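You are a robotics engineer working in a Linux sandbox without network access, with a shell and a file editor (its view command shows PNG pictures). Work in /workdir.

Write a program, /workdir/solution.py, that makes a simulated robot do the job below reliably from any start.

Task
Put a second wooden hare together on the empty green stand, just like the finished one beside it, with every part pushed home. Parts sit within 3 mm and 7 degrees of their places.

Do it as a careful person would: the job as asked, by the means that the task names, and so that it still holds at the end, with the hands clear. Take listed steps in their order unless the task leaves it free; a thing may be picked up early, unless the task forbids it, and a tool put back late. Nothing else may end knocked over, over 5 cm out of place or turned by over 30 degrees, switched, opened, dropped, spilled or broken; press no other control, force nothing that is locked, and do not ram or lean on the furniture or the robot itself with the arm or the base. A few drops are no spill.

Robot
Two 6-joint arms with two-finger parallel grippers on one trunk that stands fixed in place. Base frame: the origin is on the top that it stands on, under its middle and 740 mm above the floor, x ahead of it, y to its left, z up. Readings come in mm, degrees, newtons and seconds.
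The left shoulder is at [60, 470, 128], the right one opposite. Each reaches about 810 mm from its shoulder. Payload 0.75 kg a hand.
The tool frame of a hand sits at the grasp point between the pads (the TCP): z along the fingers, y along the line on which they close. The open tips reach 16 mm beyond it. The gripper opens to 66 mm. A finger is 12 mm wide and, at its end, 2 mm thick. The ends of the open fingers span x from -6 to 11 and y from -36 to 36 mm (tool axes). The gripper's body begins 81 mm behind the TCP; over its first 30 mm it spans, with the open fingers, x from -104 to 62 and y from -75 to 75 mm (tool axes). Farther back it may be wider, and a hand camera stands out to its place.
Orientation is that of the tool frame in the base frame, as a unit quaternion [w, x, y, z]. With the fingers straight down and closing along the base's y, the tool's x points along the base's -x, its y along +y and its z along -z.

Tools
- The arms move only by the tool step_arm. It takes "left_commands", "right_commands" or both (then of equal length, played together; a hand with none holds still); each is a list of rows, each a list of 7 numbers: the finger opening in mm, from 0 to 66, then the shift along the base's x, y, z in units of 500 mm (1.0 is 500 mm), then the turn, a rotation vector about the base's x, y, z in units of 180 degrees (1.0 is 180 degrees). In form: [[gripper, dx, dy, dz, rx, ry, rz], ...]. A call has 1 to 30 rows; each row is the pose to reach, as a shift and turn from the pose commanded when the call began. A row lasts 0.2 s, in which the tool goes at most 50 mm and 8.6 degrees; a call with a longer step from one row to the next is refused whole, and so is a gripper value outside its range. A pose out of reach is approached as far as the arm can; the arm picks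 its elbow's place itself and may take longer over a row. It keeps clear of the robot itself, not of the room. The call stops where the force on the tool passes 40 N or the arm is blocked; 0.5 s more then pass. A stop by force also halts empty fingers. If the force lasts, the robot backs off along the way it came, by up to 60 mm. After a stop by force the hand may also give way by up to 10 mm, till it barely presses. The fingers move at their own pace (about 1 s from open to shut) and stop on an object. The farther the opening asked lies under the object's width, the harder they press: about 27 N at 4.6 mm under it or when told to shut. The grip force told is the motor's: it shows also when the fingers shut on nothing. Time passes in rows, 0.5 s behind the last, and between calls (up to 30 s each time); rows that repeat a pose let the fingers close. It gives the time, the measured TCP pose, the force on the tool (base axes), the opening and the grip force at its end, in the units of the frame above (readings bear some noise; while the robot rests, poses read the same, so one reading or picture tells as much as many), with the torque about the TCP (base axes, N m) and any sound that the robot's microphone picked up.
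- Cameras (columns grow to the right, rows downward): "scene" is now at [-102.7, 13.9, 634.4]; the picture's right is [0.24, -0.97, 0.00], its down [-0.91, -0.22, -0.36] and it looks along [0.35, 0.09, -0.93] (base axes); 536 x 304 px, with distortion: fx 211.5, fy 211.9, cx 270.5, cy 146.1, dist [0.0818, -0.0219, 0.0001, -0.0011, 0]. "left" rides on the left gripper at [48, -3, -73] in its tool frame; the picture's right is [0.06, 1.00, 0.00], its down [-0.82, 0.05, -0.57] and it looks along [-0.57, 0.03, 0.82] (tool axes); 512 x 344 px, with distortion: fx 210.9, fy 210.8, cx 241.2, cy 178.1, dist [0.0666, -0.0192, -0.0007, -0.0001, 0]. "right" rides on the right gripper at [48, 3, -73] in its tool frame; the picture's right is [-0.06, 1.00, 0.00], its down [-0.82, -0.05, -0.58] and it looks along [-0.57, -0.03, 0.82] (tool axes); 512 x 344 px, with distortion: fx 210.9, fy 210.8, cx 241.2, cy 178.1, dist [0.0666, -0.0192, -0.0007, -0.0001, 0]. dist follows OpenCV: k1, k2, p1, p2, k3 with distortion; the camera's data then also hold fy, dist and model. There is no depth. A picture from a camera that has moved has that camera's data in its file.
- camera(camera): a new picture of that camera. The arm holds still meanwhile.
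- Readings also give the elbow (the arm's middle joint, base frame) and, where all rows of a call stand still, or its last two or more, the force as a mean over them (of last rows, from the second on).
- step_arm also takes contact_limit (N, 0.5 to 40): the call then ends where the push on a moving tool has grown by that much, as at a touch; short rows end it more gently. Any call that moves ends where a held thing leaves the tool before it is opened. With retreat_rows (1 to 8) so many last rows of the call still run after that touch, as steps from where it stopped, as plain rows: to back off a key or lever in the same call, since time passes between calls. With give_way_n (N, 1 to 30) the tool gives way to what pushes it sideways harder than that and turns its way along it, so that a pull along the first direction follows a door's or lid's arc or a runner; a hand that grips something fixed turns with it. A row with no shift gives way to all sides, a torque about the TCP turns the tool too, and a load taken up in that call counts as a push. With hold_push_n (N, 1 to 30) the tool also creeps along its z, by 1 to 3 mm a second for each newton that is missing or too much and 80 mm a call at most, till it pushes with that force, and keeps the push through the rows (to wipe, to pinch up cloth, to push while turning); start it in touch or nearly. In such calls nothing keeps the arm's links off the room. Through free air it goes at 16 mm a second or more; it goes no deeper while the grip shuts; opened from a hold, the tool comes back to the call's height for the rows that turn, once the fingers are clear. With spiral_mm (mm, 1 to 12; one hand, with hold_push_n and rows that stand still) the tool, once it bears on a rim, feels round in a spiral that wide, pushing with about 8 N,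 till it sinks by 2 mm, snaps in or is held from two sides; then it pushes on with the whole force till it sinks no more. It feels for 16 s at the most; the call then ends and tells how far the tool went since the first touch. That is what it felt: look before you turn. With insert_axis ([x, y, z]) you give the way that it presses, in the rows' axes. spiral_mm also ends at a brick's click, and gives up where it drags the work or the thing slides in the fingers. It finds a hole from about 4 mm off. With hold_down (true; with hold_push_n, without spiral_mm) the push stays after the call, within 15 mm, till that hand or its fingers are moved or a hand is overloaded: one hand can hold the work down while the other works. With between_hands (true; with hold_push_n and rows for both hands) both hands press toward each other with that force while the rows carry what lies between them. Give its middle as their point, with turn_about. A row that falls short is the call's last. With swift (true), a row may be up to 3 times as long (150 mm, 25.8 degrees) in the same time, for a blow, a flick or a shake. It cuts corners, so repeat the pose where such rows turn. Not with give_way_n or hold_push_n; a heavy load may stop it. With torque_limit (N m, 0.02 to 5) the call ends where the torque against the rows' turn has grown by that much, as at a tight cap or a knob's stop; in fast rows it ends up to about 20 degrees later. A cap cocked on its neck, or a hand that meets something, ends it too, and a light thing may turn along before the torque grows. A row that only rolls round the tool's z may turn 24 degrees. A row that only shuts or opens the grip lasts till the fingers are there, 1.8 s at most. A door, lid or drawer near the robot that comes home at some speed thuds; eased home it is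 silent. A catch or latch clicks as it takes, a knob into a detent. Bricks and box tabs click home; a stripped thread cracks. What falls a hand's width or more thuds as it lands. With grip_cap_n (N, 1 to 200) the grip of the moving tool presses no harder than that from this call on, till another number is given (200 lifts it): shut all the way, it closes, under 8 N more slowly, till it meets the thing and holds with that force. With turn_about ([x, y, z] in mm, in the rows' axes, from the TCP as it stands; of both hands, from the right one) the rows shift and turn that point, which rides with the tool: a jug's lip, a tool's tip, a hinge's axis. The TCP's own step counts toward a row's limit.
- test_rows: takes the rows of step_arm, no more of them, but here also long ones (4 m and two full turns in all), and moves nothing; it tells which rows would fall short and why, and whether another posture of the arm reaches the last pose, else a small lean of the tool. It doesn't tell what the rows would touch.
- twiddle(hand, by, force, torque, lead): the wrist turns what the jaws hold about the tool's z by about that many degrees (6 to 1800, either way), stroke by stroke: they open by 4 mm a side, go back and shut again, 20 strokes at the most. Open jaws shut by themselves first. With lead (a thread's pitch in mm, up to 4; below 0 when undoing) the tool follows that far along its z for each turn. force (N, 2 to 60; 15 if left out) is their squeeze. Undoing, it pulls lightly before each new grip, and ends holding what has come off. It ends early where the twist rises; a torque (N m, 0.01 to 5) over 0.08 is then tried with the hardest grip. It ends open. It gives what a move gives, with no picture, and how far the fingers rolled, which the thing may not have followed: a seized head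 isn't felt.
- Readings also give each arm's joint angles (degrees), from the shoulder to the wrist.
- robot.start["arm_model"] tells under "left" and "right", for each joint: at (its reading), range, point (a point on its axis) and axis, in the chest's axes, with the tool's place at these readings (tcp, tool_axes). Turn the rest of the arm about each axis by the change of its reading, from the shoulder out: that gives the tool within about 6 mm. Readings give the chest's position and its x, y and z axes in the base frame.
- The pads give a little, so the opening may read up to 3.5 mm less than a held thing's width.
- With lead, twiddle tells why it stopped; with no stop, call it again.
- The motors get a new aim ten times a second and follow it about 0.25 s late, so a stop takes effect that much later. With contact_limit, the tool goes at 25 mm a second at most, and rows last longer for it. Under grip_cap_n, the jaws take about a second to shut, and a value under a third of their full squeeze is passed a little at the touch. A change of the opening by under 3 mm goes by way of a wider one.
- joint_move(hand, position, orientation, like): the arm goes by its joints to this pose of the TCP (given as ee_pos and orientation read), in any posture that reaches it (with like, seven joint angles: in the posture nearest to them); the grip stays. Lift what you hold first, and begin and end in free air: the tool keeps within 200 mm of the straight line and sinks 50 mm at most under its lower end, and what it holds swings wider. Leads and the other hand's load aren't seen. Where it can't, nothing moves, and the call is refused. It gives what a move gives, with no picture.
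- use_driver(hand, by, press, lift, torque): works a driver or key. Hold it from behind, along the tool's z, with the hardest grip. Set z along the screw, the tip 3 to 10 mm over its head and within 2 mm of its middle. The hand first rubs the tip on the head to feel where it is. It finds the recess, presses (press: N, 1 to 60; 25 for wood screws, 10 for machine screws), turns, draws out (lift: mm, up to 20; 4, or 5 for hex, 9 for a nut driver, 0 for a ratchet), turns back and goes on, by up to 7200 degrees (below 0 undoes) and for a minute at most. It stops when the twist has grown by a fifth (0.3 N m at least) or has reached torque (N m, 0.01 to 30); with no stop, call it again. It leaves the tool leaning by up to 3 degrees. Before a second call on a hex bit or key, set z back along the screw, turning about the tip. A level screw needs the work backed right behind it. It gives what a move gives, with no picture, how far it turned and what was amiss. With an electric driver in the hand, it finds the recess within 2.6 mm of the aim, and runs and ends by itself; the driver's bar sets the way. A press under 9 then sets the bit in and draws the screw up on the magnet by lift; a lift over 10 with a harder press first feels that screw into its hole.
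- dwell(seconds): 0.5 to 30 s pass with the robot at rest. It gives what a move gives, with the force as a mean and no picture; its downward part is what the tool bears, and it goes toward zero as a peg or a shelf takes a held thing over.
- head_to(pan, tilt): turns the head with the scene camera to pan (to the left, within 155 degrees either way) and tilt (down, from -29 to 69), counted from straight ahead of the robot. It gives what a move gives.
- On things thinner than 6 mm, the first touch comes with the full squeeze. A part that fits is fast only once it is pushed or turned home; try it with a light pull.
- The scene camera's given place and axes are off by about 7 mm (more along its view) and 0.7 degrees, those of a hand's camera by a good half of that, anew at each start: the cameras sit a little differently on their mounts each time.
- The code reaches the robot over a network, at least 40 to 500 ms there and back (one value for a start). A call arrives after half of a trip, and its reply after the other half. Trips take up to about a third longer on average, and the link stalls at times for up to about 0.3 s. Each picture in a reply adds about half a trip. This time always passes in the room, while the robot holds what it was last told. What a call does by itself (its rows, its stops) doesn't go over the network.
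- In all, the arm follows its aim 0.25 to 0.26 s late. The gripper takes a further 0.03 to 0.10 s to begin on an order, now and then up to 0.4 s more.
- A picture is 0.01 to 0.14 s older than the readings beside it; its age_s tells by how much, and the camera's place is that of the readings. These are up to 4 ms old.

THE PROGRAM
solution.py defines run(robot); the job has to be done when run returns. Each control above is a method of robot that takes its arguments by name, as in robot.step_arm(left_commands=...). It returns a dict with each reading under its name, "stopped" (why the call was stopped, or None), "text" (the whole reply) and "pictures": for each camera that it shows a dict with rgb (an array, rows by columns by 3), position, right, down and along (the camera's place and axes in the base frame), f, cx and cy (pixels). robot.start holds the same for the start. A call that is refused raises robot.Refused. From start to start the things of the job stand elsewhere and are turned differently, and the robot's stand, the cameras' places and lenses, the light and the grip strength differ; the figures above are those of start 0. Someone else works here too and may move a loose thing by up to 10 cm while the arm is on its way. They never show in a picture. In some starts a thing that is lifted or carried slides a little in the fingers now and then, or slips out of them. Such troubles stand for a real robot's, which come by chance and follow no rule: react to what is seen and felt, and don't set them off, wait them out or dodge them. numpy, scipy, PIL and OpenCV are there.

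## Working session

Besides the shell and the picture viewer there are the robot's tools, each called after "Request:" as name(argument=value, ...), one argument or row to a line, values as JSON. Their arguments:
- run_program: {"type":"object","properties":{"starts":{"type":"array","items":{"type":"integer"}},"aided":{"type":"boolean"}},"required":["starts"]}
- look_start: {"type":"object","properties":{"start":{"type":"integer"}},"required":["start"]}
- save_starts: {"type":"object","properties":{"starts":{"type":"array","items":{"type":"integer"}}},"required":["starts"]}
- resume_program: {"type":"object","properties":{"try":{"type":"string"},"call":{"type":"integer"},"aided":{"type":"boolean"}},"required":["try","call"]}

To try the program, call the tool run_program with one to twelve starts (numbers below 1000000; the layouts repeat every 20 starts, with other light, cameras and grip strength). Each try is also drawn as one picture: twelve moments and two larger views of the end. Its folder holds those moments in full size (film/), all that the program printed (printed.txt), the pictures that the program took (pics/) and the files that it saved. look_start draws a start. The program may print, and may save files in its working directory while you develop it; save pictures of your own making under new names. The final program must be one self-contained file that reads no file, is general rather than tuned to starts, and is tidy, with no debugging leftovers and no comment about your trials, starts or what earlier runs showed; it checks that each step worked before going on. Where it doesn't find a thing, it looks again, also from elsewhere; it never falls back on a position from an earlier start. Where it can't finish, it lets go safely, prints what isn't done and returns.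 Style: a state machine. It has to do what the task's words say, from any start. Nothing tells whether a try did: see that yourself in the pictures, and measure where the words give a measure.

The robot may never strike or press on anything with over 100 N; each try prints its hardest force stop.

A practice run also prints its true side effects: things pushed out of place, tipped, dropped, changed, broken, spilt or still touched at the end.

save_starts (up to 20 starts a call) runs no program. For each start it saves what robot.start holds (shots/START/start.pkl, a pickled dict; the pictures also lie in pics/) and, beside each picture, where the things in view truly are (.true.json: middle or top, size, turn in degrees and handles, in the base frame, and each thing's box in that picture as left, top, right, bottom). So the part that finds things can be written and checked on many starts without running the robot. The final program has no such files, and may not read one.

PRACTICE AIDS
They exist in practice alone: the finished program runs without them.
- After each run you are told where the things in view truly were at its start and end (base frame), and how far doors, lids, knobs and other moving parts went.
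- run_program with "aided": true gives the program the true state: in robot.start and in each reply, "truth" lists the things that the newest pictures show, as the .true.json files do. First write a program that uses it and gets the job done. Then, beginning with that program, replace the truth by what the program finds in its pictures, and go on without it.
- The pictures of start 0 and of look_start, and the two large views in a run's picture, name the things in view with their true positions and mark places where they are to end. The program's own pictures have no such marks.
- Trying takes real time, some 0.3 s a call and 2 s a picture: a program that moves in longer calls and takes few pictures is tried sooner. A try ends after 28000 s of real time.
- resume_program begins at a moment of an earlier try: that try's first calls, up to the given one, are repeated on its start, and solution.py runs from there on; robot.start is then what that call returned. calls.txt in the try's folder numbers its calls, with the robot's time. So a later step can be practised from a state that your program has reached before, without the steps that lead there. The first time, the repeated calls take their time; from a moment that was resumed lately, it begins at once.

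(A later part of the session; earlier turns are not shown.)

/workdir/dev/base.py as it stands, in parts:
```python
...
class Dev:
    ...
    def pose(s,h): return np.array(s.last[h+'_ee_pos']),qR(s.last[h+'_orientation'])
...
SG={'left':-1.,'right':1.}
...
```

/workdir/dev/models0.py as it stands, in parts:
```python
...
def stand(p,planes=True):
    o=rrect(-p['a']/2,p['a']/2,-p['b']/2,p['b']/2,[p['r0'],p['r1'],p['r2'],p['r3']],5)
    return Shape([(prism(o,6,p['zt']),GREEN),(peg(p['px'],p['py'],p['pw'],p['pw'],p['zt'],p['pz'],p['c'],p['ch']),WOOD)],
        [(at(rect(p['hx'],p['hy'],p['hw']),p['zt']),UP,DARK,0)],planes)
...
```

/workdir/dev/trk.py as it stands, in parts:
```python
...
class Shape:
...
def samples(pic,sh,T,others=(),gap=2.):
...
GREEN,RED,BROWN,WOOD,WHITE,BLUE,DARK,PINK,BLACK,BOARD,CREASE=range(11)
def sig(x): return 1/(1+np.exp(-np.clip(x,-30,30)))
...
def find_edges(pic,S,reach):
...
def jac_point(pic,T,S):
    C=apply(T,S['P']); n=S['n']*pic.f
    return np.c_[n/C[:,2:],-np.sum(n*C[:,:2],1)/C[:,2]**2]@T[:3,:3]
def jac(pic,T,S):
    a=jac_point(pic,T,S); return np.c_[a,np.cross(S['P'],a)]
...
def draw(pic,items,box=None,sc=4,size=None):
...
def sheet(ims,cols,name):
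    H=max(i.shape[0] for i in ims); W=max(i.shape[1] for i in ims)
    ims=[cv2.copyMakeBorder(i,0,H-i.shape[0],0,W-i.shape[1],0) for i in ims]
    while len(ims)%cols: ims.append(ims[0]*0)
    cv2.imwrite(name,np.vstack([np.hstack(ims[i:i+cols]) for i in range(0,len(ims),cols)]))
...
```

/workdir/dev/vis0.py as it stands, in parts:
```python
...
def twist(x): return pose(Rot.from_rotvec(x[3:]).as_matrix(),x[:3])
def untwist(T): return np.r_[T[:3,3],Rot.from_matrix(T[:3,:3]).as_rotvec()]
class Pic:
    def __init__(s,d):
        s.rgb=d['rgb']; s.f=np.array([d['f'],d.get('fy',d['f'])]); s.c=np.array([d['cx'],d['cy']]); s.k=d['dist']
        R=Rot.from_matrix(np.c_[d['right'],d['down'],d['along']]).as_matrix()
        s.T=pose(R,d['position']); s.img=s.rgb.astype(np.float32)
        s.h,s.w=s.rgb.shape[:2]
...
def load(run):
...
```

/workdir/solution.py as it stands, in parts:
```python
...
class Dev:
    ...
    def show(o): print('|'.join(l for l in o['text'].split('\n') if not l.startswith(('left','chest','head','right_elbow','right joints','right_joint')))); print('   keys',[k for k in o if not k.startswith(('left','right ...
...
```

```bash
cd /workdir/dev; cat > fit_finger.py <<'EOF'
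from models0 import *
from base import *
import pickle,trk
np.set_printoptions(suppress=True,linewidth=200)
def finger(p,w,planes=True):
    ps=[]
    for s in (1,-1):
        def sec(z,x0,x1,y0,y1,y0f=None): return [[x,s*(w/2+y),z] for x,y in ((x0,y0 if y0f is None else y0f),(x0,y1),(x1,y0),(x1,y1))]
        mid=sec(-28,p['m0'],p['m1'],p['n0'],p['n1'],p['n0f'])
        ps.append((np.array(sec(p['z'],p['x0'],p['x1'],p['y0'],p['y1'])+mid,float),BLACK))
        ps.append((np.array(sec(-27.9,p['m0']-.1,p['m1']+.1,p['n0']-.1,p['n1']+1,p['n0f']-.1)+sec(-42,-31,29,5,33)+sec(-60,-33,29,6,33),float),BLACK))
    return Shape(ps,[],planes)
FIN=dict(z=16,x0=-4,x1=6,y0=0,y1=1.5,m0=-23,m1=17,n0=4,n0f=3,n1=25)
def pm(pic):
    L=np.log(cv2.GaussianBlur(pic.img,(0,0),.6).max(-1)+6); return np.array([sig((np.log(85)-L)*5)]*11,np.float32)
groups=[]
for run in ['006_start0','006_start2','006_start8','006_start12']:
    st,P=load(run)
    for h in SG:
        groups.append([p for p in P if p.tag=='fingers' and p.hand==h and p.read[h+'_gripper_width']>15]+[p for p in P if p.tag=='pose' and p.hand==h][::6])
for s in range(20):
    if s in (0,2,8,12): continue
    d=pickle.load(open(f'/workdir/shots/{s}/start.pkl','rb'))
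    for h in SG:
        p=Pic(d['pictures'][h]); p.hand=h; p.read=d; groups.append([p])
G=[]
for g in groups:
    for p in g: p.maps=pm(p); p.wd=p.read[p.hand+'_gripper_width']
    p=g[0]; h=p.hand; s=-SG[h]
    M=pose(Rot.from_matrix(np.c_[[.0595*s,.998,0],[-.817,.049*s,-.574],[-.574,.034*s,.819]]).as_matrix(),(47.5,-2.7*s,-72.7))
    G.append(dict(g=g,T0=inv(M),T=inv(M)))
sd=np.array([4,4,4,.007,.007,.007]); W=np.diag(1/sd**2)
def obs(gr,reach,dV=None):
    Js,rs,qs,Ks=[],[],[],[]
    for p in gr['g']:
        sh=finger(FIN,p.wd); S=samples(p,sh,gr['T'],gap=3.); m=(S['P'][:,2]>-22); S={k:v[m] for k,v in S.items()}
        off,q=find_edges(p,S,reach); Js.append(jac(p,gr['T'],S)); rs.append(off); qs.append(q)
        if dV:
            a=jac_point(p,gr['T'],S); D=[(finger({**FIN,k:FIN[k]+.01},p.wd,False).V-sh.V)/.01 for k in dV]
            Ks.append(np.array([np.sum(a*(d[S['i']]*(1-S['t'])+d[S['j']]*S['t']),1) for d in D]).T)
    return np.vstack(Js),np.concatenate(rs),np.concatenate(qs),np.vstack(Ks) if dV else None
free=list(FIN)
for it,reach in enumerate([25,20,15,10,8,6,5,4,3,3,2,2,2,2]):
    A=np.eye(len(free))/9; b=np.zeros(len(free)); R=[]
    for gr in G:
        J,r,q,K=obs(gr,reach,free); e=untwist(inv(gr['T0'])@gr['T']); c=max(reach/3,.5); x=np.zeros(6)
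        for _ in range(4):
            w=q/(1+((r-J@x)/c)**2)/4; Hi=np.linalg.inv(J.T@(J*w[:,None])+W); g=J.T@(w*r)-W@e; x=Hi@g
        gr['T']=gr['T']@twist(x); B=K.T@(J*w[:,None]); A+=K.T@(K*w[:,None])-B@Hi@B.T; b+=K.T@(w*r)-B@Hi@g; R.append(np.median(np.abs(r-J@x)))
    if it>2:
        for k,v in zip(free,np.linalg.solve(A,b)): FIN[k]+=v
print({k:round(float(v),2) for k,v in FIN.items()},np.round(R,2))
E=np.array([untwist(inv(g['T0'])@g['T']) for g in G]); E[:,3:]*=57.3
print(E[:8].round(1)); print(E.mean(0).round(2),E.std(0).round(2))
sheet([draw(G[i]['g'][k],[(finger(FIN,G[i]['g'][k].wd),G[i]['T'])],box=(120,100,380,270),size=600) for i,k in ((0,0),(5,2),(12,0))],3,'/workdir/v/a.png')
EOF
time python3 fit_finger.py
```

```text
{'z': 17.24, 'x0': -2.08, 'x1': 7.85, 'y0': 0.03, 'y1': 1.67, 'm0': -18.37, 'm1': 16.88, 'n0': 4.0, 'n0f': 4.51, 'n1': 21.35} [0.09 0.1  0.1  0.09 0.08 0.07 0.11 0.09 0.08 0.08 0.08 0.06 0.09 0.08 0.1  0.09 0.07 0.06 0.1  0.08 0.08 0.08 0.07 0.07 0.07 0.07 0.07 0.09 0.08 0.07 0.08 0.06 0.05 0.06 0.08 0.06 0.07 0.08 0.11
 0.06]
[[ 5.3 -1.1 -9.3  0.3 -0.4 -0.1]
 [-0.4 -3.2 -0.7 -0.2  0.2  0.2]
 [-1.4  1.   2.8  0.   0.1  0.3]
 [ 0.4  3.5 -0.2 -0.4  0.1 -0.3]
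 [-5.7  1.6  3.8  0.   0.1  0.1]
 [-0.7 -2.8  3.7 -0.  -0.1  0. ]
 [-2.7 -1.5  0.9  0.2 -0.1 -0.1]
 [ 0.7  0.6 -3.4  0.2 -0.1  0.2]]
[ 0.   -0.33 -0.01 -0.    0.    0.02] [3.17 2.33 4.22 0.15 0.12 0.19]
real	0m12.746s
user	0m10.770s
sys	0m1.945s
```

View /workdir/v/a.png

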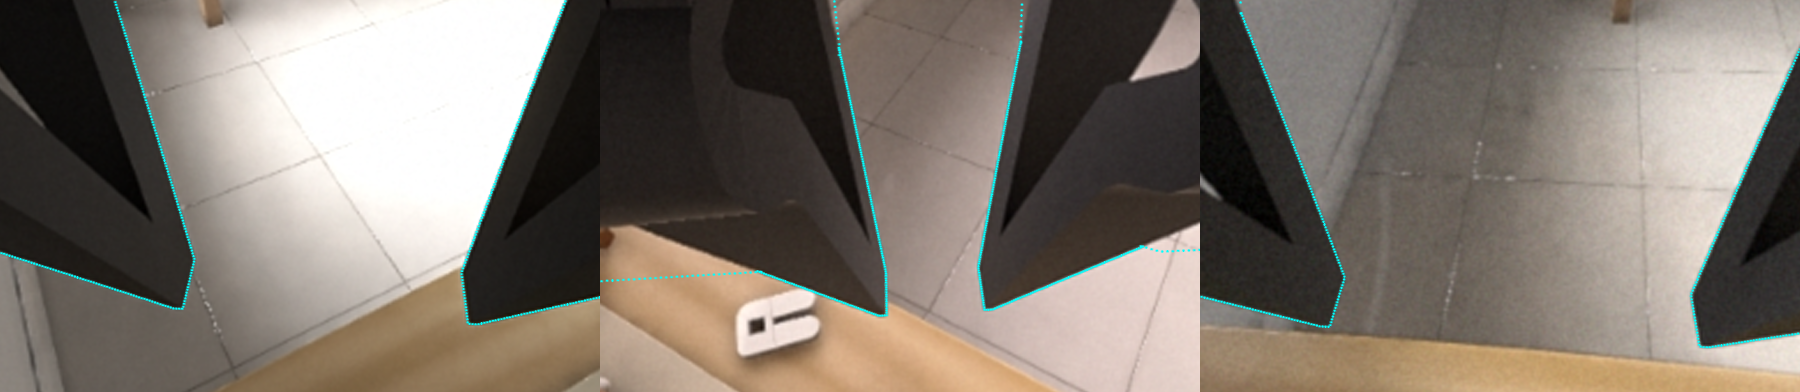

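```bash
mkdir -p /workdir/src; cd /workdir/src; cat > a_geometry.py <<'EOF'
"""Puts the second wooden hare together on the empty green stand.

Lengths are in mm, angles in degrees, and poses are 4 x 4 matrices in the base frame.
"""
from collections import namedtuple

import cv2
import numpy as np
from scipy.ndimage import gaussian_filter1d, uniform_filter1d
from scipy.optimize import least_squares
from scipy.spatial import ConvexHull
from scipy.spatial.transform import Rotation

# ---------------------------------------------------------------- geometry

X, Y, Z = np.eye(3)


def shift(x=0.0, y=0.0, z=0.0):
    pose = np.eye(4)
    pose[:3, 3] = x, y, z
    return pose


def turn(axis, degrees):
    pose = np.eye(4)
    pose[:3, :3] = cv2.Rodrigues(np.asarray(axis, float) * np.radians(degrees))[0]
    return pose


def frame(rotation, origin):
    pose = shift(*origin)
    pose[:3, :3] = rotation
    return pose


def inverse(pose):
    return frame(pose[:3, :3].T, -pose[:3, :3].T @ pose[:3, 3])


def carry(pose, points):
    return np.asarray(points) @ pose[:3, :3].T + pose[:3, 3]


def rotation_vector(matrix):
    return Rotation.from_matrix(matrix[:3, :3]).as_rotvec(degrees=True)


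def nudge(pose, step, pivot=(0, 0, 0)):
    """The pose shifted by step[:3] and turned by step[3:] about a point of its own."""
    rotation = turn(step[3:], 1)[:3, :3] @ pose[:3, :3]
    return frame(rotation, carry(pose, pivot) + step[:3] - rotation @ pivot)


def difference(pose, other, pivot=(0, 0, 0)):
    """The step that nudges other into pose."""
    return np.r_[carry(pose, pivot) - carry(other, pivot), rotation_vector(pose @ inverse(other))]


def norm(vectors):
    return np.linalg.norm(vectors, axis=-1)


def unit(vectors):
    return vectors / np.maximum(norm(vectors), 1e-9)[..., None]


def angle_between(a, b):
    return np.degrees(np.arccos(np.clip(unit(a) @ unit(b), -1, 1)))


def heading(pose):
    return np.degrees(np.arctan2(pose[1, 0], pose[0, 0]))


def sigmoid(x):
    return 1 / (1 + np.exp(-np.clip(x, -30, 30)))


EOF
cat > b_shapes.py <<'EOF'
# ---------------------------------------------------------------- shapes

GREEN, RED, BROWN, WOOD, WHITE, BLUE, DARK, PINK, BLACK = range(9)
Piece = namedtuple("Piece", "corners paint planes middle radius")
Mark = namedtuple("Mark", "corners paint normals piece")


class Shape:
    """A rigid thing: convex pieces, and marks (holes and patches of paint) drawn on them."""

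    def __init__(self, pieces, marks=()):
        loops = [np.asarray(item[0], float) for item in (*pieces, *marks)]
        self.points = np.vstack(loops)
        ends = np.cumsum([0] + [len(loop) for loop in loops])
        spans = [np.arange(a, b) for a, b in zip(ends, ends[1:])]
        self.pieces = []
        for span, (_, paint) in zip(spans, pieces):
            points = self.points[span]
            planes = np.unique(ConvexHull(points).equations.round(4), axis=0)
            middle = (points.min(0) + points.max(0)) / 2
            self.pieces.append(Piece(span, paint, planes, middle, norm(points - middle).max()))
        self.marks = [Mark(span, paint, np.broadcast_to(normals, (len(span), 3)), piece)
                      for span, (_, paint, normals, piece) in zip(spans[len(pieces):], marks)]
        self.middle = (self.points.min(0) + self.points.max(0)) / 2
        self.radius = norm(self.points - self.middle).max()


def rectangle(x, y, length, width=None):
    half = np.array([length, length if width is None else width]) / 2
    return np.array([[1, 1], [-1, 1], [-1, -1], [1, -1]]) * half + [x, y]


def rounded(x0, x1, y0, y1, radii, steps=5):
    arcs = []
    corners = [(x1, y1, 1, 1), (x0, y1, -1, 1), (x0, y0, -1, -1), (x1, y0, 1, -1)]
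    for quarter, ((x, y, sx, sy), r) in enumerate(zip(corners, radii)):
        a = (quarter + np.linspace(0, 1, steps + 1)) * np.pi / 2
        arcs.append(np.c_[x - sx * r + r * np.cos(a), y - sy * r + r * np.sin(a)])
    return np.vstack(arcs)


def circle(radius, steps=32):
    a = np.arange(steps) * 2 * np.pi / steps
    return np.c_[np.cos(a), np.sin(a)] * radius


def level(outline, z):
    return np.c_[outline, np.full(len(outline), z)]


def prism(outline, z0, z1):
    return np.vstack([level(outline, z0), level(outline, z1)])


def box(x0, x1, y0, y1, z0, z1):
    return prism(np.array([[x0, y0], [x1, y0], [x1, y1], [x0, y1]]), z0, z1)


def peg(length, width, root, tip, x=0.0, y=0.0):
    """A square peg with a chamfered tip."""
    shoulder = tip - 1.5 * np.sign(tip - root)
    return np.vstack([prism(rectangle(x, y, length, width), root, shoulder),
                      level(rectangle(x, y, length - 2, width - 2), tip)])


def turned(heights, radii, steps=32):
    return np.vstack([level(circle(r, steps), z) for z, r in zip(heights, radii)])


def ball(middle, radius, steps=12):
    a = np.linspace(0.2, np.pi - 0.2, steps // 2 + 1)
    return turned(np.cos(a), np.sin(a), steps) * radius + middle


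def finger_pieces(opening):
    """Both fingers in the hand frame, whose origin lies midway between the fingertips."""
    def section(side, z, x0, x1, inner, outer):
        return [[x, side * (opening / 2 + y), z] for x in (x0, x1) for y in (inner, outer)]

    pieces = []
    for side in (1, -1):
        waist = section(side, -45, -21.2, 14, 4.2, 21.3)
        pieces.append(section(side, 0, -5, 5, 0, 1.7) + waist)
        pieces.append(waist + section(side, -58, -33, 25, 5, 31) + section(side, -95, -33, 25, 6, 32))
    return [np.array(piece) for piece in pieces]


EOF
cat > c_vision.py <<'EOF'
# ---------------------------------------------------------------- vision

Outline = namedtuple("Outline", "points pixels normals inner outer ends")
Fit = namedtuple("Fit", "pose score information count")


class Picture:
    """A camera picture with its lens, its pose and the things that ride in front of it."""

    def __init__(self, data):
        self.image = data["rgb"].astype(np.float32)
        self.size = np.array(self.image.shape[1::-1])
        self.focus = np.array([data["f"], data.get("fy", data["f"])])
        self.centre = np.array([data["cx"], data["cy"]])
        self.lens = data.get("dist", np.zeros(5))
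        axes = Rotation.from_matrix(np.c_[data["right"], data["down"], data["along"]])
        self.pose = frame(axes.as_matrix(), data["position"])
        self.riders = []
        self.paints = paint_maps(self.image)

    def project(self, points):
        """Pixels of points given in the camera's frame."""
        k1, k2, p1, p2, k3 = self.lens
        x, y = points[..., 0] / points[..., 2], points[..., 1] / points[..., 2]
        r = np.minimum(x * x + y * y, 2.6)
        gain = 1 + r * (k1 + r * (k2 + r * k3))
        u = x * gain + 2 * p1 * x * y + p2 * (r + 2 * x * x)
        v = y * gain + p1 * (r + 2 * y * y) + 2 * p2 * x * y
        return np.stack([u, v], -1) * self.focus + self.centre

    def pixels(self, points):
        local = carry(inverse(self.pose), points)
        local[..., 2] = np.maximum(local[..., 2], 5)
        return self.project(local)

    def rays(self, pixels):
        pixels = np.asarray(pixels, float)
        rays = np.concatenate([(pixels - self.centre) / self.focus, np.ones_like(pixels[..., :1])], -1)
        for _ in range(6):
            rays[..., :2] -= (self.project(rays) - pixels) / self.focus
        return rays @ self.pose[:3, :3].T

    def on_level(self, pixels, z):
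        rays, eye = self.rays(pixels), self.pose[:3, 3]
        return eye + rays * (z - eye[2]) / np.minimum(rays[..., 2:], -1e-3)

    def holds(self, pixels, margin=3):
        return ((pixels > margin) & (pixels < self.size - 1 - margin)).all(-1)


def sample(image, pixels):
    pixels = pixels.astype(np.float32)
    return cv2.remap(image, pixels[..., 0], pixels[..., 1], cv2.INTER_CUBIC, borderMode=cv2.BORDER_REPLICATE)


def paint_maps(image):
    """For each paint, how much each pixel looks like it."""
    logs = np.log(cv2.GaussianBlur(image, (0, 0), 0.6) + 6)
    a, b, top = logs[..., 0] - logs[..., 1], logs[..., 1] - logs[..., 2], logs.max(-1)
    return np.array([
        sigmoid((-a - 0.12) * 25) * sigmoid((b - 0.05) * 20),
        sigmoid((a - 0.6 - 0.45 * b) * 14),
        sigmoid((a - 0.39) * 25) * sigmoid((b - 0.2) * 15),
        sigmoid((a - 0.14) * 30) * sigmoid((0.42 - a) * 25) * sigmoid((b - 0.2) * 20),
        sigmoid((0.1 - b) * 50) * sigmoid((0.1 - abs(a)) * 40) * sigmoid((top - 4.2) * 6),
        sigmoid((-b - 0.12) * 20),
        sigmoid((3.74 - top) * 8),
        sigmoid((a - 0.3) * 20) * sigmoid((0.15 - b) * 15),
        sigmoid((4.44 - top) * 5)], np.float32)


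def entry(piece, eye, targets):
    """Where the rays from eye enter a convex piece: 1 is at the target, inf is a miss."""
    result = np.full(len(targets), np.inf)
    rays = targets - eye
    near = norm(np.cross(unit(rays), piece.middle - eye)) < piece.radius
    if near.any():
        slope = rays[near] @ piece.planes[:, :3].T
        where = -(piece.planes[:, :3] @ eye + piece.planes[:, 3]) / np.where(slope == 0, 1e-9, slope)
        first = np.where(slope < 0, where, -np.inf).max(1)
        last = np.where(slope >= 0, where, np.inf).min(1)
        result[near] = np.where((first < last) & (last > 0), first, np.inf)
    return result


def walk(corners, local, pixels, usable, spacing):
    """Even samples round a loop: its two corners, the blend of them and the outward normal."""
    following = np.roll(corners, -1)
    a, b = pixels[corners], pixels[following]
    lengths = norm(b - a) + 1e-9
    marks = np.r_[0, np.cumsum(lengths)]
    count = int(min(marks[-1] / spacing, 400)) + 1
    along = (np.arange(count) + 0.5) * marks[-1] / count
    side = np.searchsorted(marks, along) - 1
    share = (along - marks[side]) / lengths[side]
    first, second = corners[side], following[side]
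    blend = share * local[first, 2] / (share * local[first, 2] + (1 - share) * local[second, 2])
    winding = np.sign(np.sum(a[:, 0] * b[:, 1] - a[:, 1] * b[:, 0]))
    normals = (b - a)[side, ::-1] * [winding, -winding] / lengths[side, None]
    return np.c_[first, second, blend, normals][usable[first] & usable[second] & (marks[-1] > 6)]


def outline(picture, shape, pose, others=(), spacing=2.0):
    """Samples on those edges of the shape that the picture should show."""
    to_camera = inverse(picture.pose) @ pose
    eye = inverse(to_camera)[:3, 3]
    local = carry(to_camera, shape.points)
    usable = local[:, 2] > 8
    local[:, 2] = np.maximum(local[:, 2], 8)
    pixels = picture.project(local)
    flat = (local[:, :2] / local[:, 2:]).astype(np.float32)
    loops = []
    for index, piece in enumerate(shape.pieces):
        hull = cv2.convexHull(flat[piece.corners], returnPoints=False)[:, 0]
        loops.append((piece.corners[hull], index, piece.paint, -1))
    for mark in shape.marks:
        facing = np.sum(unit(eye - shape.points[mark.corners]) * mark.normals, 1) > 0.25
        usable[mark.corners] &= facing
        if facing.any():
            loops.append((mark.corners, mark.piece, mark.paint, shape.pieces[mark.piece].paint))
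    rows = [walk(loop[0], local, pixels, usable, spacing) for loop in loops]
    owner, inner, outer = np.repeat([loop[1:] for loop in loops], [len(r) for r in rows], 0).T
    rows = np.vstack(rows)
    ends, blend, normals = rows[:, :2].astype(int), rows[:, 2:3], rows[:, 3:]
    points = shape.points[ends[:, 0]] * (1 - blend) + shape.points[ends[:, 1]] * blend
    local = carry(to_camera, points)
    pixels = picture.project(local)
    keep = picture.holds(pixels) & (norm(local[:, :2]) < 1.5 * local[:, 2])

    beside = carry(picture.pose, local + level(normals, 0) * local[:, 2:] * 0.8 / picture.focus[0])
    limit = 1 - 1.5 / norm(local)
    behind = np.where(outer >= 0, -np.inf, np.inf)
    for number, (thing, place) in enumerate([(shape, pose), *others, *picture.riders]):
        if number and thing is shape and place is pose:
            continue
        back = inverse(place)
        eye, targets = carry(back, picture.pose[:3, 3]), carry(back, beside)
        if not np.any(norm(np.cross(unit(targets - eye), thing.middle - eye)) < thing.radius):
            continue
        for index, piece in enumerate(thing.pieces):
            depth = entry(piece, eye, targets)
            if number == 0:
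                depth[owner == index] = np.inf
            keep &= depth > limit
            nearer = depth < behind
            behind[nearer], outer[nearer] = depth[nearer], piece.paint
    keep &= outer != inner
    return Outline(points[keep], pixels[keep], normals[keep], inner[keep], outer[keep], rows[keep, :3])


def find_edges(picture, edges, reach):
    """How far outside each sample the picture's edge lies, and how convincing it is."""
    steps = np.arange(-reach - 3, reach + 3.01, 0.5)
    across = edges.pixels[:, None] + steps[:, None] * edges.normals[:, None]
    tangents = edges.normals[:, None, ::-1] * [1, -1]
    colours = sum(sample(picture.image, across + k * tangents) for k in (-0.8, 0, 0.8)) / 3
    slope = 2 * norm(gaussian_filter1d(colours, 1.2, axis=1, order=1))
    contrast = slope / (gaussian_filter1d(colours.mean(2), 2, axis=1) + 25)
    inside = np.zeros(slope.shape)
    for paints, weight in ((edges.inner, 1.0), (edges.outer, -0.7)):
        for paint in np.unique(paints[paints >= 0]):
            inside[paints == paint] += weight * sample(picture.paints[paint], across[paints == paint])
    inside = uniform_filter1d(inside, 4, axis=1)
    quality = np.zeros(slope.shape)
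    quality[:, 4:-4] = np.clip(0.2 + inside[:, :-8] - inside[:, 8:], 0.02, 1)
    quality[:, 1:-1] *= (slope[:, 1:-1] > slope[:, :-2]) & (slope[:, 1:-1] >= slope[:, 2:])
    quality *= contrast / (contrast + 0.08) * (np.abs(steps) <= reach)
    best = np.argmax(quality * np.exp(-0.5 * (steps / reach) ** 2), 1).clip(1, len(steps) - 2)
    before, peak, after = (slope[np.arange(len(best)), best + k] for k in (-1, 0, 1))
    fine = np.clip((before - after) / np.minimum(before - 2 * peak + after, -1e-6), -2, 2)
    return steps[best] + fine / 4, quality[np.arange(len(best)), best]


def leverage(picture, edges, pose, pivot):
    """Pixels by which each edge sample moves outward for each component of a nudge."""
    points = carry(pose, edges.points)
    local = carry(inverse(picture.pose), points)
    normals = edges.normals * picture.focus
    pull = np.c_[normals, -np.sum(normals * local[:, :2], 1) / local[:, 2]] / local[:, 2:]
    pull = pull @ picture.pose[:3, :3].T
    return np.c_[pull, np.radians(np.cross(points - carry(pose, pivot), pull))]


def stiffness(spread, axes=np.eye(4)):
    """Information matrix of a pose known to within spread, along and about the given axes."""
    basis = np.kron(np.eye(2), axes[:3, :3])
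    return basis @ np.diag(np.array(spread, float) ** -2) @ basis.T


def fit(pictures, shape, pose, prior, others=(), reaches=(6, 4, 2.5, 1.5), expected=None):
    """Draws the shape's edges onto those of the pictures; prior holds it near the expected pose."""
    expected = pose if expected is None else expected
    for reach in reaches:
        found = []
        for picture in pictures:
            edges = outline(picture, shape, pose, others)
            if len(edges.points):
                found.append(np.c_[(leverage(picture, edges, pose, shape.middle), *find_edges(picture, edges, reach))])
        if sum(map(len, found)) < 12:
            return Fit(pose, 0.0, np.zeros((6, 6)), 0)
        found = np.vstack(found)
        lever, offsets, quality = found[:, :6], found[:, 6], found[:, 7]
        strayed = difference(pose, expected, shape.middle)
        step, scale = np.zeros(6), max(0.35, reach / 4)
        for power in (1, 1, 2, 2, 2):
            weights = quality / (1 + ((offsets - lever @ step) / scale) ** 2) ** power / (2 * scale) ** 2
            information = lever.T @ (lever * weights[:, None])
            step = np.linalg.solve(information + prior, lever.T @ (weights * offsets) - prior @ strayed)
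        pose = nudge(pose, step, shape.middle)
    score = np.mean(quality * np.exp(-0.5 * ((offsets - lever @ step) / 0.7) ** 2))
    return Fit(pose, float(score), information, len(offsets))


EOF
cat > d_arm.py <<'EOF'
# ---------------------------------------------------------------- arms

UPPER_ARM, FOREARM, HAND = np.array([59.55, 0, 300]), 300.0, 199.7
JOINT_RANGE = np.array([[-175, 175], [-104, 70], [2, 178], [-175, 175], [12, 126], [-175, 175]], float)
DOWN = turn(Y, 180)
TOOL_TO_HAND = shift(2.9, 0, 16.5)
MAX_OPENING = 66.0


class Blocked(Exception):
    """A move did not get where it was meant to."""


class Arm:
    """One arm: its kinematics, its calibration, and moves that make up for the play of its joints."""

    def __init__(self, robot, side):
        self.robot, self.side = robot, side
        self.sign = 1.0 if side == "right" else -1.0
        self.shoulder = np.add(robot.start["chest position"], robot.start["arm_model"][side]["point"][1])
        self.offsets = np.zeros(6)
        self.lag = np.zeros(6)
        self.grip = MAX_OPENING
        self.read(robot.start)
        self.nominal_mount = inverse(self.tool(self.joints)) @ Picture(robot.start["pictures"][side]).pose
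        self.mount = self.nominal_mount
        self.camera_to_hand = inverse(self.mount) @ TOOL_TO_HAND
        self.sightings = []

    def read(self, reply):
        w, x, y, z = reply[self.side + "_orientation"]
        tool = frame(Rotation.from_quat([x, y, z, w]).as_matrix(), reply[self.side + "_ee_pos"])
        told = np.delete(reply[self.side + "_joint angles"], 2)
        joints = self.solve(tool)
        self.joints = joints if np.all(np.abs(joints - told) < 2) else told
        self.opening = reply[self.side + "_gripper_width"]
        self.force = np.array(reply.get(self.side + "_mean force", reply[self.side + "_force"]))
        self.reply = reply

    def links(self, joints):
        """Elbow, wrist and tool frame at these joint angles."""
        waist = shift(*self.shoulder) @ turn(Z, self.sign * joints[0])
        elbow = waist @ turn(Y, joints[1]) @ shift(*UPPER_ARM) @ turn(Y, joints[2] - 90)
        wrist = elbow @ shift(FOREARM) @ turn(X, self.sign * joints[3]) @ turn(Y, joints[4])
        return elbow, wrist, wrist @ turn(X, self.sign * joints[5]) @ shift(HAND) @ turn(Y, 90)

    def tool(self, joints):
        return self.links(joints)[2]

    def solve(self, tool):
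        """Joint angles for a tool frame; nan where it is out of reach."""
        wrist = tool[:3, 3] - HAND * tool[:3, 2] - self.shoulder
        upper = norm(UPPER_ARM)
        cosine = (wrist @ wrist - upper ** 2 - FOREARM ** 2) / (2 * upper * FOREARM)
        if abs(cosine) > 1:
            return np.full(6, np.nan)
        bend = np.arccos(cosine)
        lean = np.arctan2(norm(wrist[:2]), wrist[2]) - np.arctan2(FOREARM * np.sin(bend), upper + FOREARM * cosine)
        crank = np.arctan2(UPPER_ARM[0], UPPER_ARM[2])
        waist, shoulder, elbow = np.degrees([np.arctan2(wrist[1], wrist[0]), lean - crank, bend + crank])
        m = (turn(Z, waist) @ turn(Y, shoulder + elbow - 90)).T[:3, :3] @ (tool @ turn(Y, -90))[:3, :3]
        roll, pitch, spin = np.degrees([np.arctan2(m[1, 0], -m[2, 0]), np.arccos(np.clip(m[0, 0], -1, 1)),
                                        np.arctan2(m[0, 1], m[0, 2])])
        return np.array([self.sign * waist, shoulder, elbow, self.sign * roll, pitch, self.sign * spin])

    def camera_at(self, joints):
        return self.tool(joints + self.offsets) @ self.mount

    def hand_at(self, joints):
        return self.camera_at(joints) @ self.camera_to_hand

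    @property
    def hand(self):
        return self.hand_at(self.joints)

    def joints_for(self, hand):
        return self.solve(hand @ inverse(self.mount @ self.camera_to_hand)) - self.offsets

    def slack(self, joints):
        """Degrees to the nearest joint limit; negative where the posture is out of reach."""
        if np.isnan(joints).any():
            return -1.0
        stretched = joints[2] - 25
        return min(np.min(joints - JOINT_RANGE[:, 0]), np.min(JOINT_RANGE[:, 1] - joints), stretched)

    def play(self):
        """By how much each joint trails its command; the shoulder's grows with its load."""
        elbow, wrist, _ = self.links(self.joints)
        reach = norm(wrist[:2, 3] - self.shoulder[:2])
        return np.array([0.12, np.clip(0.0016 * reach, 0.3, 0.85), 0.45, 0.2, 0.22, 0.15])

    def call(self, rows, **options):
        rows = [[float(self.grip), *map(float, np.r_[row[:3] / 500, row[3:] / 180])] for row in rows]
        try:
            reply = self.robot.step_arm(**{self.side + "_commands": rows}, **options)
        except self.robot.Refused as refusal:
            raise Blocked(str(refusal)) from refusal
        self.read(reply)
        return reply

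    def follow(self, path, pace=45.0, rest=0, **options):
        """Runs through a list of joint angles. Returns why it stopped, or None."""
        play, last, lag, aims = self.play(), self.joints, self.lag, []
        for joints in path:
            lag = np.where(np.abs(joints - last) > 0.03, np.sign(joints - last) * play, lag)
            aims.append(joints + lag)
            last = joints
        rows, last = [], self.joints + self.lag
        for aim in aims:
            count = 1
            while True:
                poses = [self.tool(last + (aim - last) * k / count) for k in range(count + 1)]
                steps = np.array([difference(b, a) for a, b in zip(poses, poses[1:])])
                excess = max(norm(steps[:, :3]).max() / pace, norm(steps[:, 3:]).max() / 8.2)
                if excess <= 1:
                    break
                count = max(count + 1, int(count * excess))
            rows += poses[1:]
            last = aim
        origin = self.tool(self.joints + self.lag)
        while rows:
            now, rows = rows[:21], rows[21:]
            reply = self.call([difference(row, origin) for row in now + now[-1:] * (0 if rows else rest)], **options)
            if reply["stopped"]:
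                self.lag = np.zeros(6)
                return reply["stopped"]
            origin = now[-1]
        self.lag = np.clip(last - self.joints, -play, play)
        return None

    def line(self, hand, step=8.0):
        """Joint angles along the straight line from here to a pose of the hand."""
        start = self.hand
        change = difference(hand, start)
        count = int(max(norm(change[:3]) / step, norm(change[3:]) / 6)) + 1
        path = [self.joints_for(nudge(start, change * (k + 1) / count)) for k in range(count)]
        if np.isnan(path).any():
            raise Blocked("out of reach")
        return path

    def glide(self, hand, step=8.0, **options):
        return self.follow(self.line(hand, step), **options)

    def settle(self, hand, point=(0, 0, 0), spread=(0.6, 0.6, 0.6, 0.7, 0.7, 0.7), axes=np.eye(4), tries=8):
        """Corrects the joints till a point of the hand is within spread of where it should be.

        A joint cannot make very small steps, so as few are moved as will do. Returns the error left,
        in units of spread.
        """
        weight = np.linalg.cholesky(stiffness(spread, axes)).T
        for attempt in range(tries + 1):
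            here = self.hand
            error = weight @ difference(hand, here, point)
            if np.abs(error).max() < 1 or attempt == tries:
                return np.abs(error).max()
            effect = weight @ np.array([difference(self.hand_at(self.joints + 0.1 * e), here, point) / 0.1
                                        for e in np.eye(6)]).T
            options = []
            for choice in range(1, 64):
                moved = np.array([choice >> k & 1 for k in range(6)], bool)
                columns, step = effect[:, moved], np.zeros(6)
                step[moved] = np.linalg.solve(columns.T @ columns + 0.01 * np.eye(moved.sum()), columns.T @ error)
                options.append((np.sum((error - effect @ step) ** 2) + np.sum((0.1 * columns) ** 2), choice, step))
            if self.follow([self.joints + min(options)[2]]):
                raise Blocked("stopped while settling")

    def set_grip(self, opening, **options):
        self.grip = float(np.clip(opening, 0, MAX_OPENING))
        return self.call([np.zeros(6)], **options)

    def fingers(self):
        return Shape([(piece, BLACK) for piece in finger_pieces(self.opening)])

    def look(self):
        picture = Picture(self.robot.camera(camera=self.side)["pictures"][self.side])
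        picture.arm, picture.joints, picture.fingers = self, self.joints, self.fingers()
        picture.told = picture.pose
        self.place(picture)
        return picture

    def place(self, picture):
        """Gives one of this arm's pictures its pose according to the calibration."""
        picture.pose = self.camera_at(picture.joints)
        picture.hand = picture.pose @ self.camera_to_hand
        picture.riders = [(picture.fingers, picture.hand)]


EOF
```

```text
(no output)
```

```bash
cd /workdir; ls; ls src dev runs; wc -l src/*.py dev/*.py
```

```text
dev
pics
runs
shots
solution.py
src
start0
v
dev:
an3.pkl
an3.py
an3b.py
an4.py
base.py
e1.py
e2.py
e3.py
e4.py
e5.py
fit_finger.py
fit_parts.py
fit_stand.py
models0.py
mont.py
par0.pkl
plot.py
trk.py
vis0.py

runs:
002_start1
003_start0
004_start0
005_start0
006_start0
006_start12
006_start2
006_start8
007_start8
008_start0
008_start12
008_start2

src:
a_geometry.py
b_shapes.py
c_vision.py
d_arm.py
   79 src/a_geometry.py
   87 src/b_shapes.py
  213 src/c_vision.py
  187 src/d_arm.py
   26 dev/an3.py
   31 dev/an3b.py
   24 dev/an4.py
   83 dev/base.py
   24 dev/e1.py
   36 dev/e2.py
   34 dev/e3.py
   23 dev/e4.py
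   32 dev/e5.py
   55 dev/fit_finger.py
   25 dev/fit_parts.py
   15 dev/fit_stand.py
   49 dev/models0.py
   17 dev/mont.py
   13 dev/plot.py
  146 dev/trk.py
   41 dev/vis0.py
 1240 total
```

```bash
cd /workdir; cat src/a_geometry.py src/b_shapes.py
```

```text
"""Puts the second wooden hare together on the empty green stand.

Lengths are in mm, angles in degrees, and poses are 4 x 4 matrices in the base frame.
"""
from collections import namedtuple

import cv2
import numpy as np
from scipy.ndimage import gaussian_filter1d, uniform_filter1d
from scipy.optimize import least_squares
from scipy.spatial import ConvexHull
from scipy.spatial.transform import Rotation

# ---------------------------------------------------------------- geometry

X, Y, Z = np.eye(3)


def shift(x=0.0, y=0.0, z=0.0):
    pose = np.eye(4)
    pose[:3, 3] = x, y, z
    return pose


def turn(axis, degrees):
    pose = np.eye(4)
    pose[:3, :3] = cv2.Rodrigues(np.asarray(axis, float) * np.radians(degrees))[0]
    return pose


def frame(rotation, origin):
    pose = shift(*origin)
    pose[:3, :3] = rotation
    return pose


def inverse(pose):
    return frame(pose[:3, :3].T, -pose[:3, :3].T @ pose[:3, 3])


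def carry(pose, points):
    return np.asarray(points) @ pose[:3, :3].T + pose[:3, 3]


def rotation_vector(matrix):
    return Rotation.from_matrix(matrix[:3, :3]).as_rotvec(degrees=True)


def nudge(pose, step, pivot=(0, 0, 0)):
    """The pose shifted by step[:3] and turned by step[3:] about a point of its own."""
    rotation = turn(step[3:], 1)[:3, :3] @ pose[:3, :3]
    return frame(rotation, carry(pose, pivot) + step[:3] - rotation @ pivot)


def difference(pose, other, pivot=(0, 0, 0)):
    """The step that nudges other into pose."""
    return np.r_[carry(pose, pivot) - carry(other, pivot), rotation_vector(pose @ inverse(other))]


def norm(vectors):
    return np.linalg.norm(vectors, axis=-1)


def unit(vectors):
    return vectors / np.maximum(norm(vectors), 1e-9)[..., None]


def angle_between(a, b):
    return np.degrees(np.arccos(np.clip(unit(a) @ unit(b), -1, 1)))


def heading(pose):
    return np.degrees(np.arctan2(pose[1, 0], pose[0, 0]))


def sigmoid(x):
    return 1 / (1 + np.exp(-np.clip(x, -30, 30)))


# ---------------------------------------------------------------- shapes

GREEN, RED, BROWN, WOOD, WHITE, BLUE, DARK, PINK, BLACK = range(9)
Piece = namedtuple("Piece", "corners paint planes middle radius")
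Mark = namedtuple("Mark", "corners paint normals piece")


class Shape:
    """A rigid thing: convex pieces, and marks (holes and patches of paint) drawn on them."""

    def __init__(self, pieces, marks=()):
        loops = [np.asarray(item[0], float) for item in (*pieces, *marks)]
        self.points = np.vstack(loops)
        ends = np.cumsum([0] + [len(loop) for loop in loops])
        spans = [np.arange(a, b) for a, b in zip(ends, ends[1:])]
        self.pieces = []
        for span, (_, paint) in zip(spans, pieces):
            points = self.points[span]
            planes = np.unique(ConvexHull(points).equations.round(4), axis=0)
            middle = (points.min(0) + points.max(0)) / 2
            self.pieces.append(Piece(span, paint, planes, middle, norm(points - middle).max()))
        self.marks = [Mark(span, paint, np.broadcast_to(normals, (len(span), 3)), piece)
                      for span, (_, paint, normals, piece) in zip(spans[len(pieces):], marks)]
        self.middle = (self.points.min(0) + self.points.max(0)) / 2
        self.radius = norm(self.points - self.middle).max()


def rectangle(x, y, length, width=None):
    half = np.array([length, length if width is None else width]) / 2
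    return np.array([[1, 1], [-1, 1], [-1, -1], [1, -1]]) * half + [x, y]


def rounded(x0, x1, y0, y1, radii, steps=5):
    arcs = []
    corners = [(x1, y1, 1, 1), (x0, y1, -1, 1), (x0, y0, -1, -1), (x1, y0, 1, -1)]
    for quarter, ((x, y, sx, sy), r) in enumerate(zip(corners, radii)):
        a = (quarter + np.linspace(0, 1, steps + 1)) * np.pi / 2
        arcs.append(np.c_[x - sx * r + r * np.cos(a), y - sy * r + r * np.sin(a)])
    return np.vstack(arcs)


def circle(radius, steps=32):
    a = np.arange(steps) * 2 * np.pi / steps
    return np.c_[np.cos(a), np.sin(a)] * radius


def level(outline, z):
    return np.c_[outline, np.full(len(outline), z)]


def prism(outline, z0, z1):
    return np.vstack([level(outline, z0), level(outline, z1)])


def box(x0, x1, y0, y1, z0, z1):
    return prism(np.array([[x0, y0], [x1, y0], [x1, y1], [x0, y1]]), z0, z1)


def peg(length, width, root, tip, x=0.0, y=0.0):
    """A square peg with a chamfered tip."""
    shoulder = tip - 1.5 * np.sign(tip - root)
    return np.vstack([prism(rectangle(x, y, length, width), root, shoulder),
                      level(rectangle(x, y, length - 2, width - 2), tip)])


def turned(heights, radii, steps=32):
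    return np.vstack([level(circle(r, steps), z) for z, r in zip(heights, radii)])


def ball(middle, radius, steps=12):
    a = np.linspace(0.2, np.pi - 0.2, steps // 2 + 1)
    return turned(np.cos(a), np.sin(a), steps) * radius + middle


def finger_pieces(opening):
    """Both fingers in the hand frame, whose origin lies midway between the fingertips."""
    def section(side, z, x0, x1, inner, outer):
        return [[x, side * (opening / 2 + y), z] for x in (x0, x1) for y in (inner, outer)]

    pieces = []
    for side in (1, -1):
        waist = section(side, -45, -21.2, 14, 4.2, 21.3)
        pieces.append(section(side, 0, -5, 5, 0, 1.7) + waist)
        pieces.append(waist + section(side, -58, -33, 25, 5, 31) + section(side, -95, -33, 25, 6, 32))
    return [np.array(piece) for piece in pieces]
```

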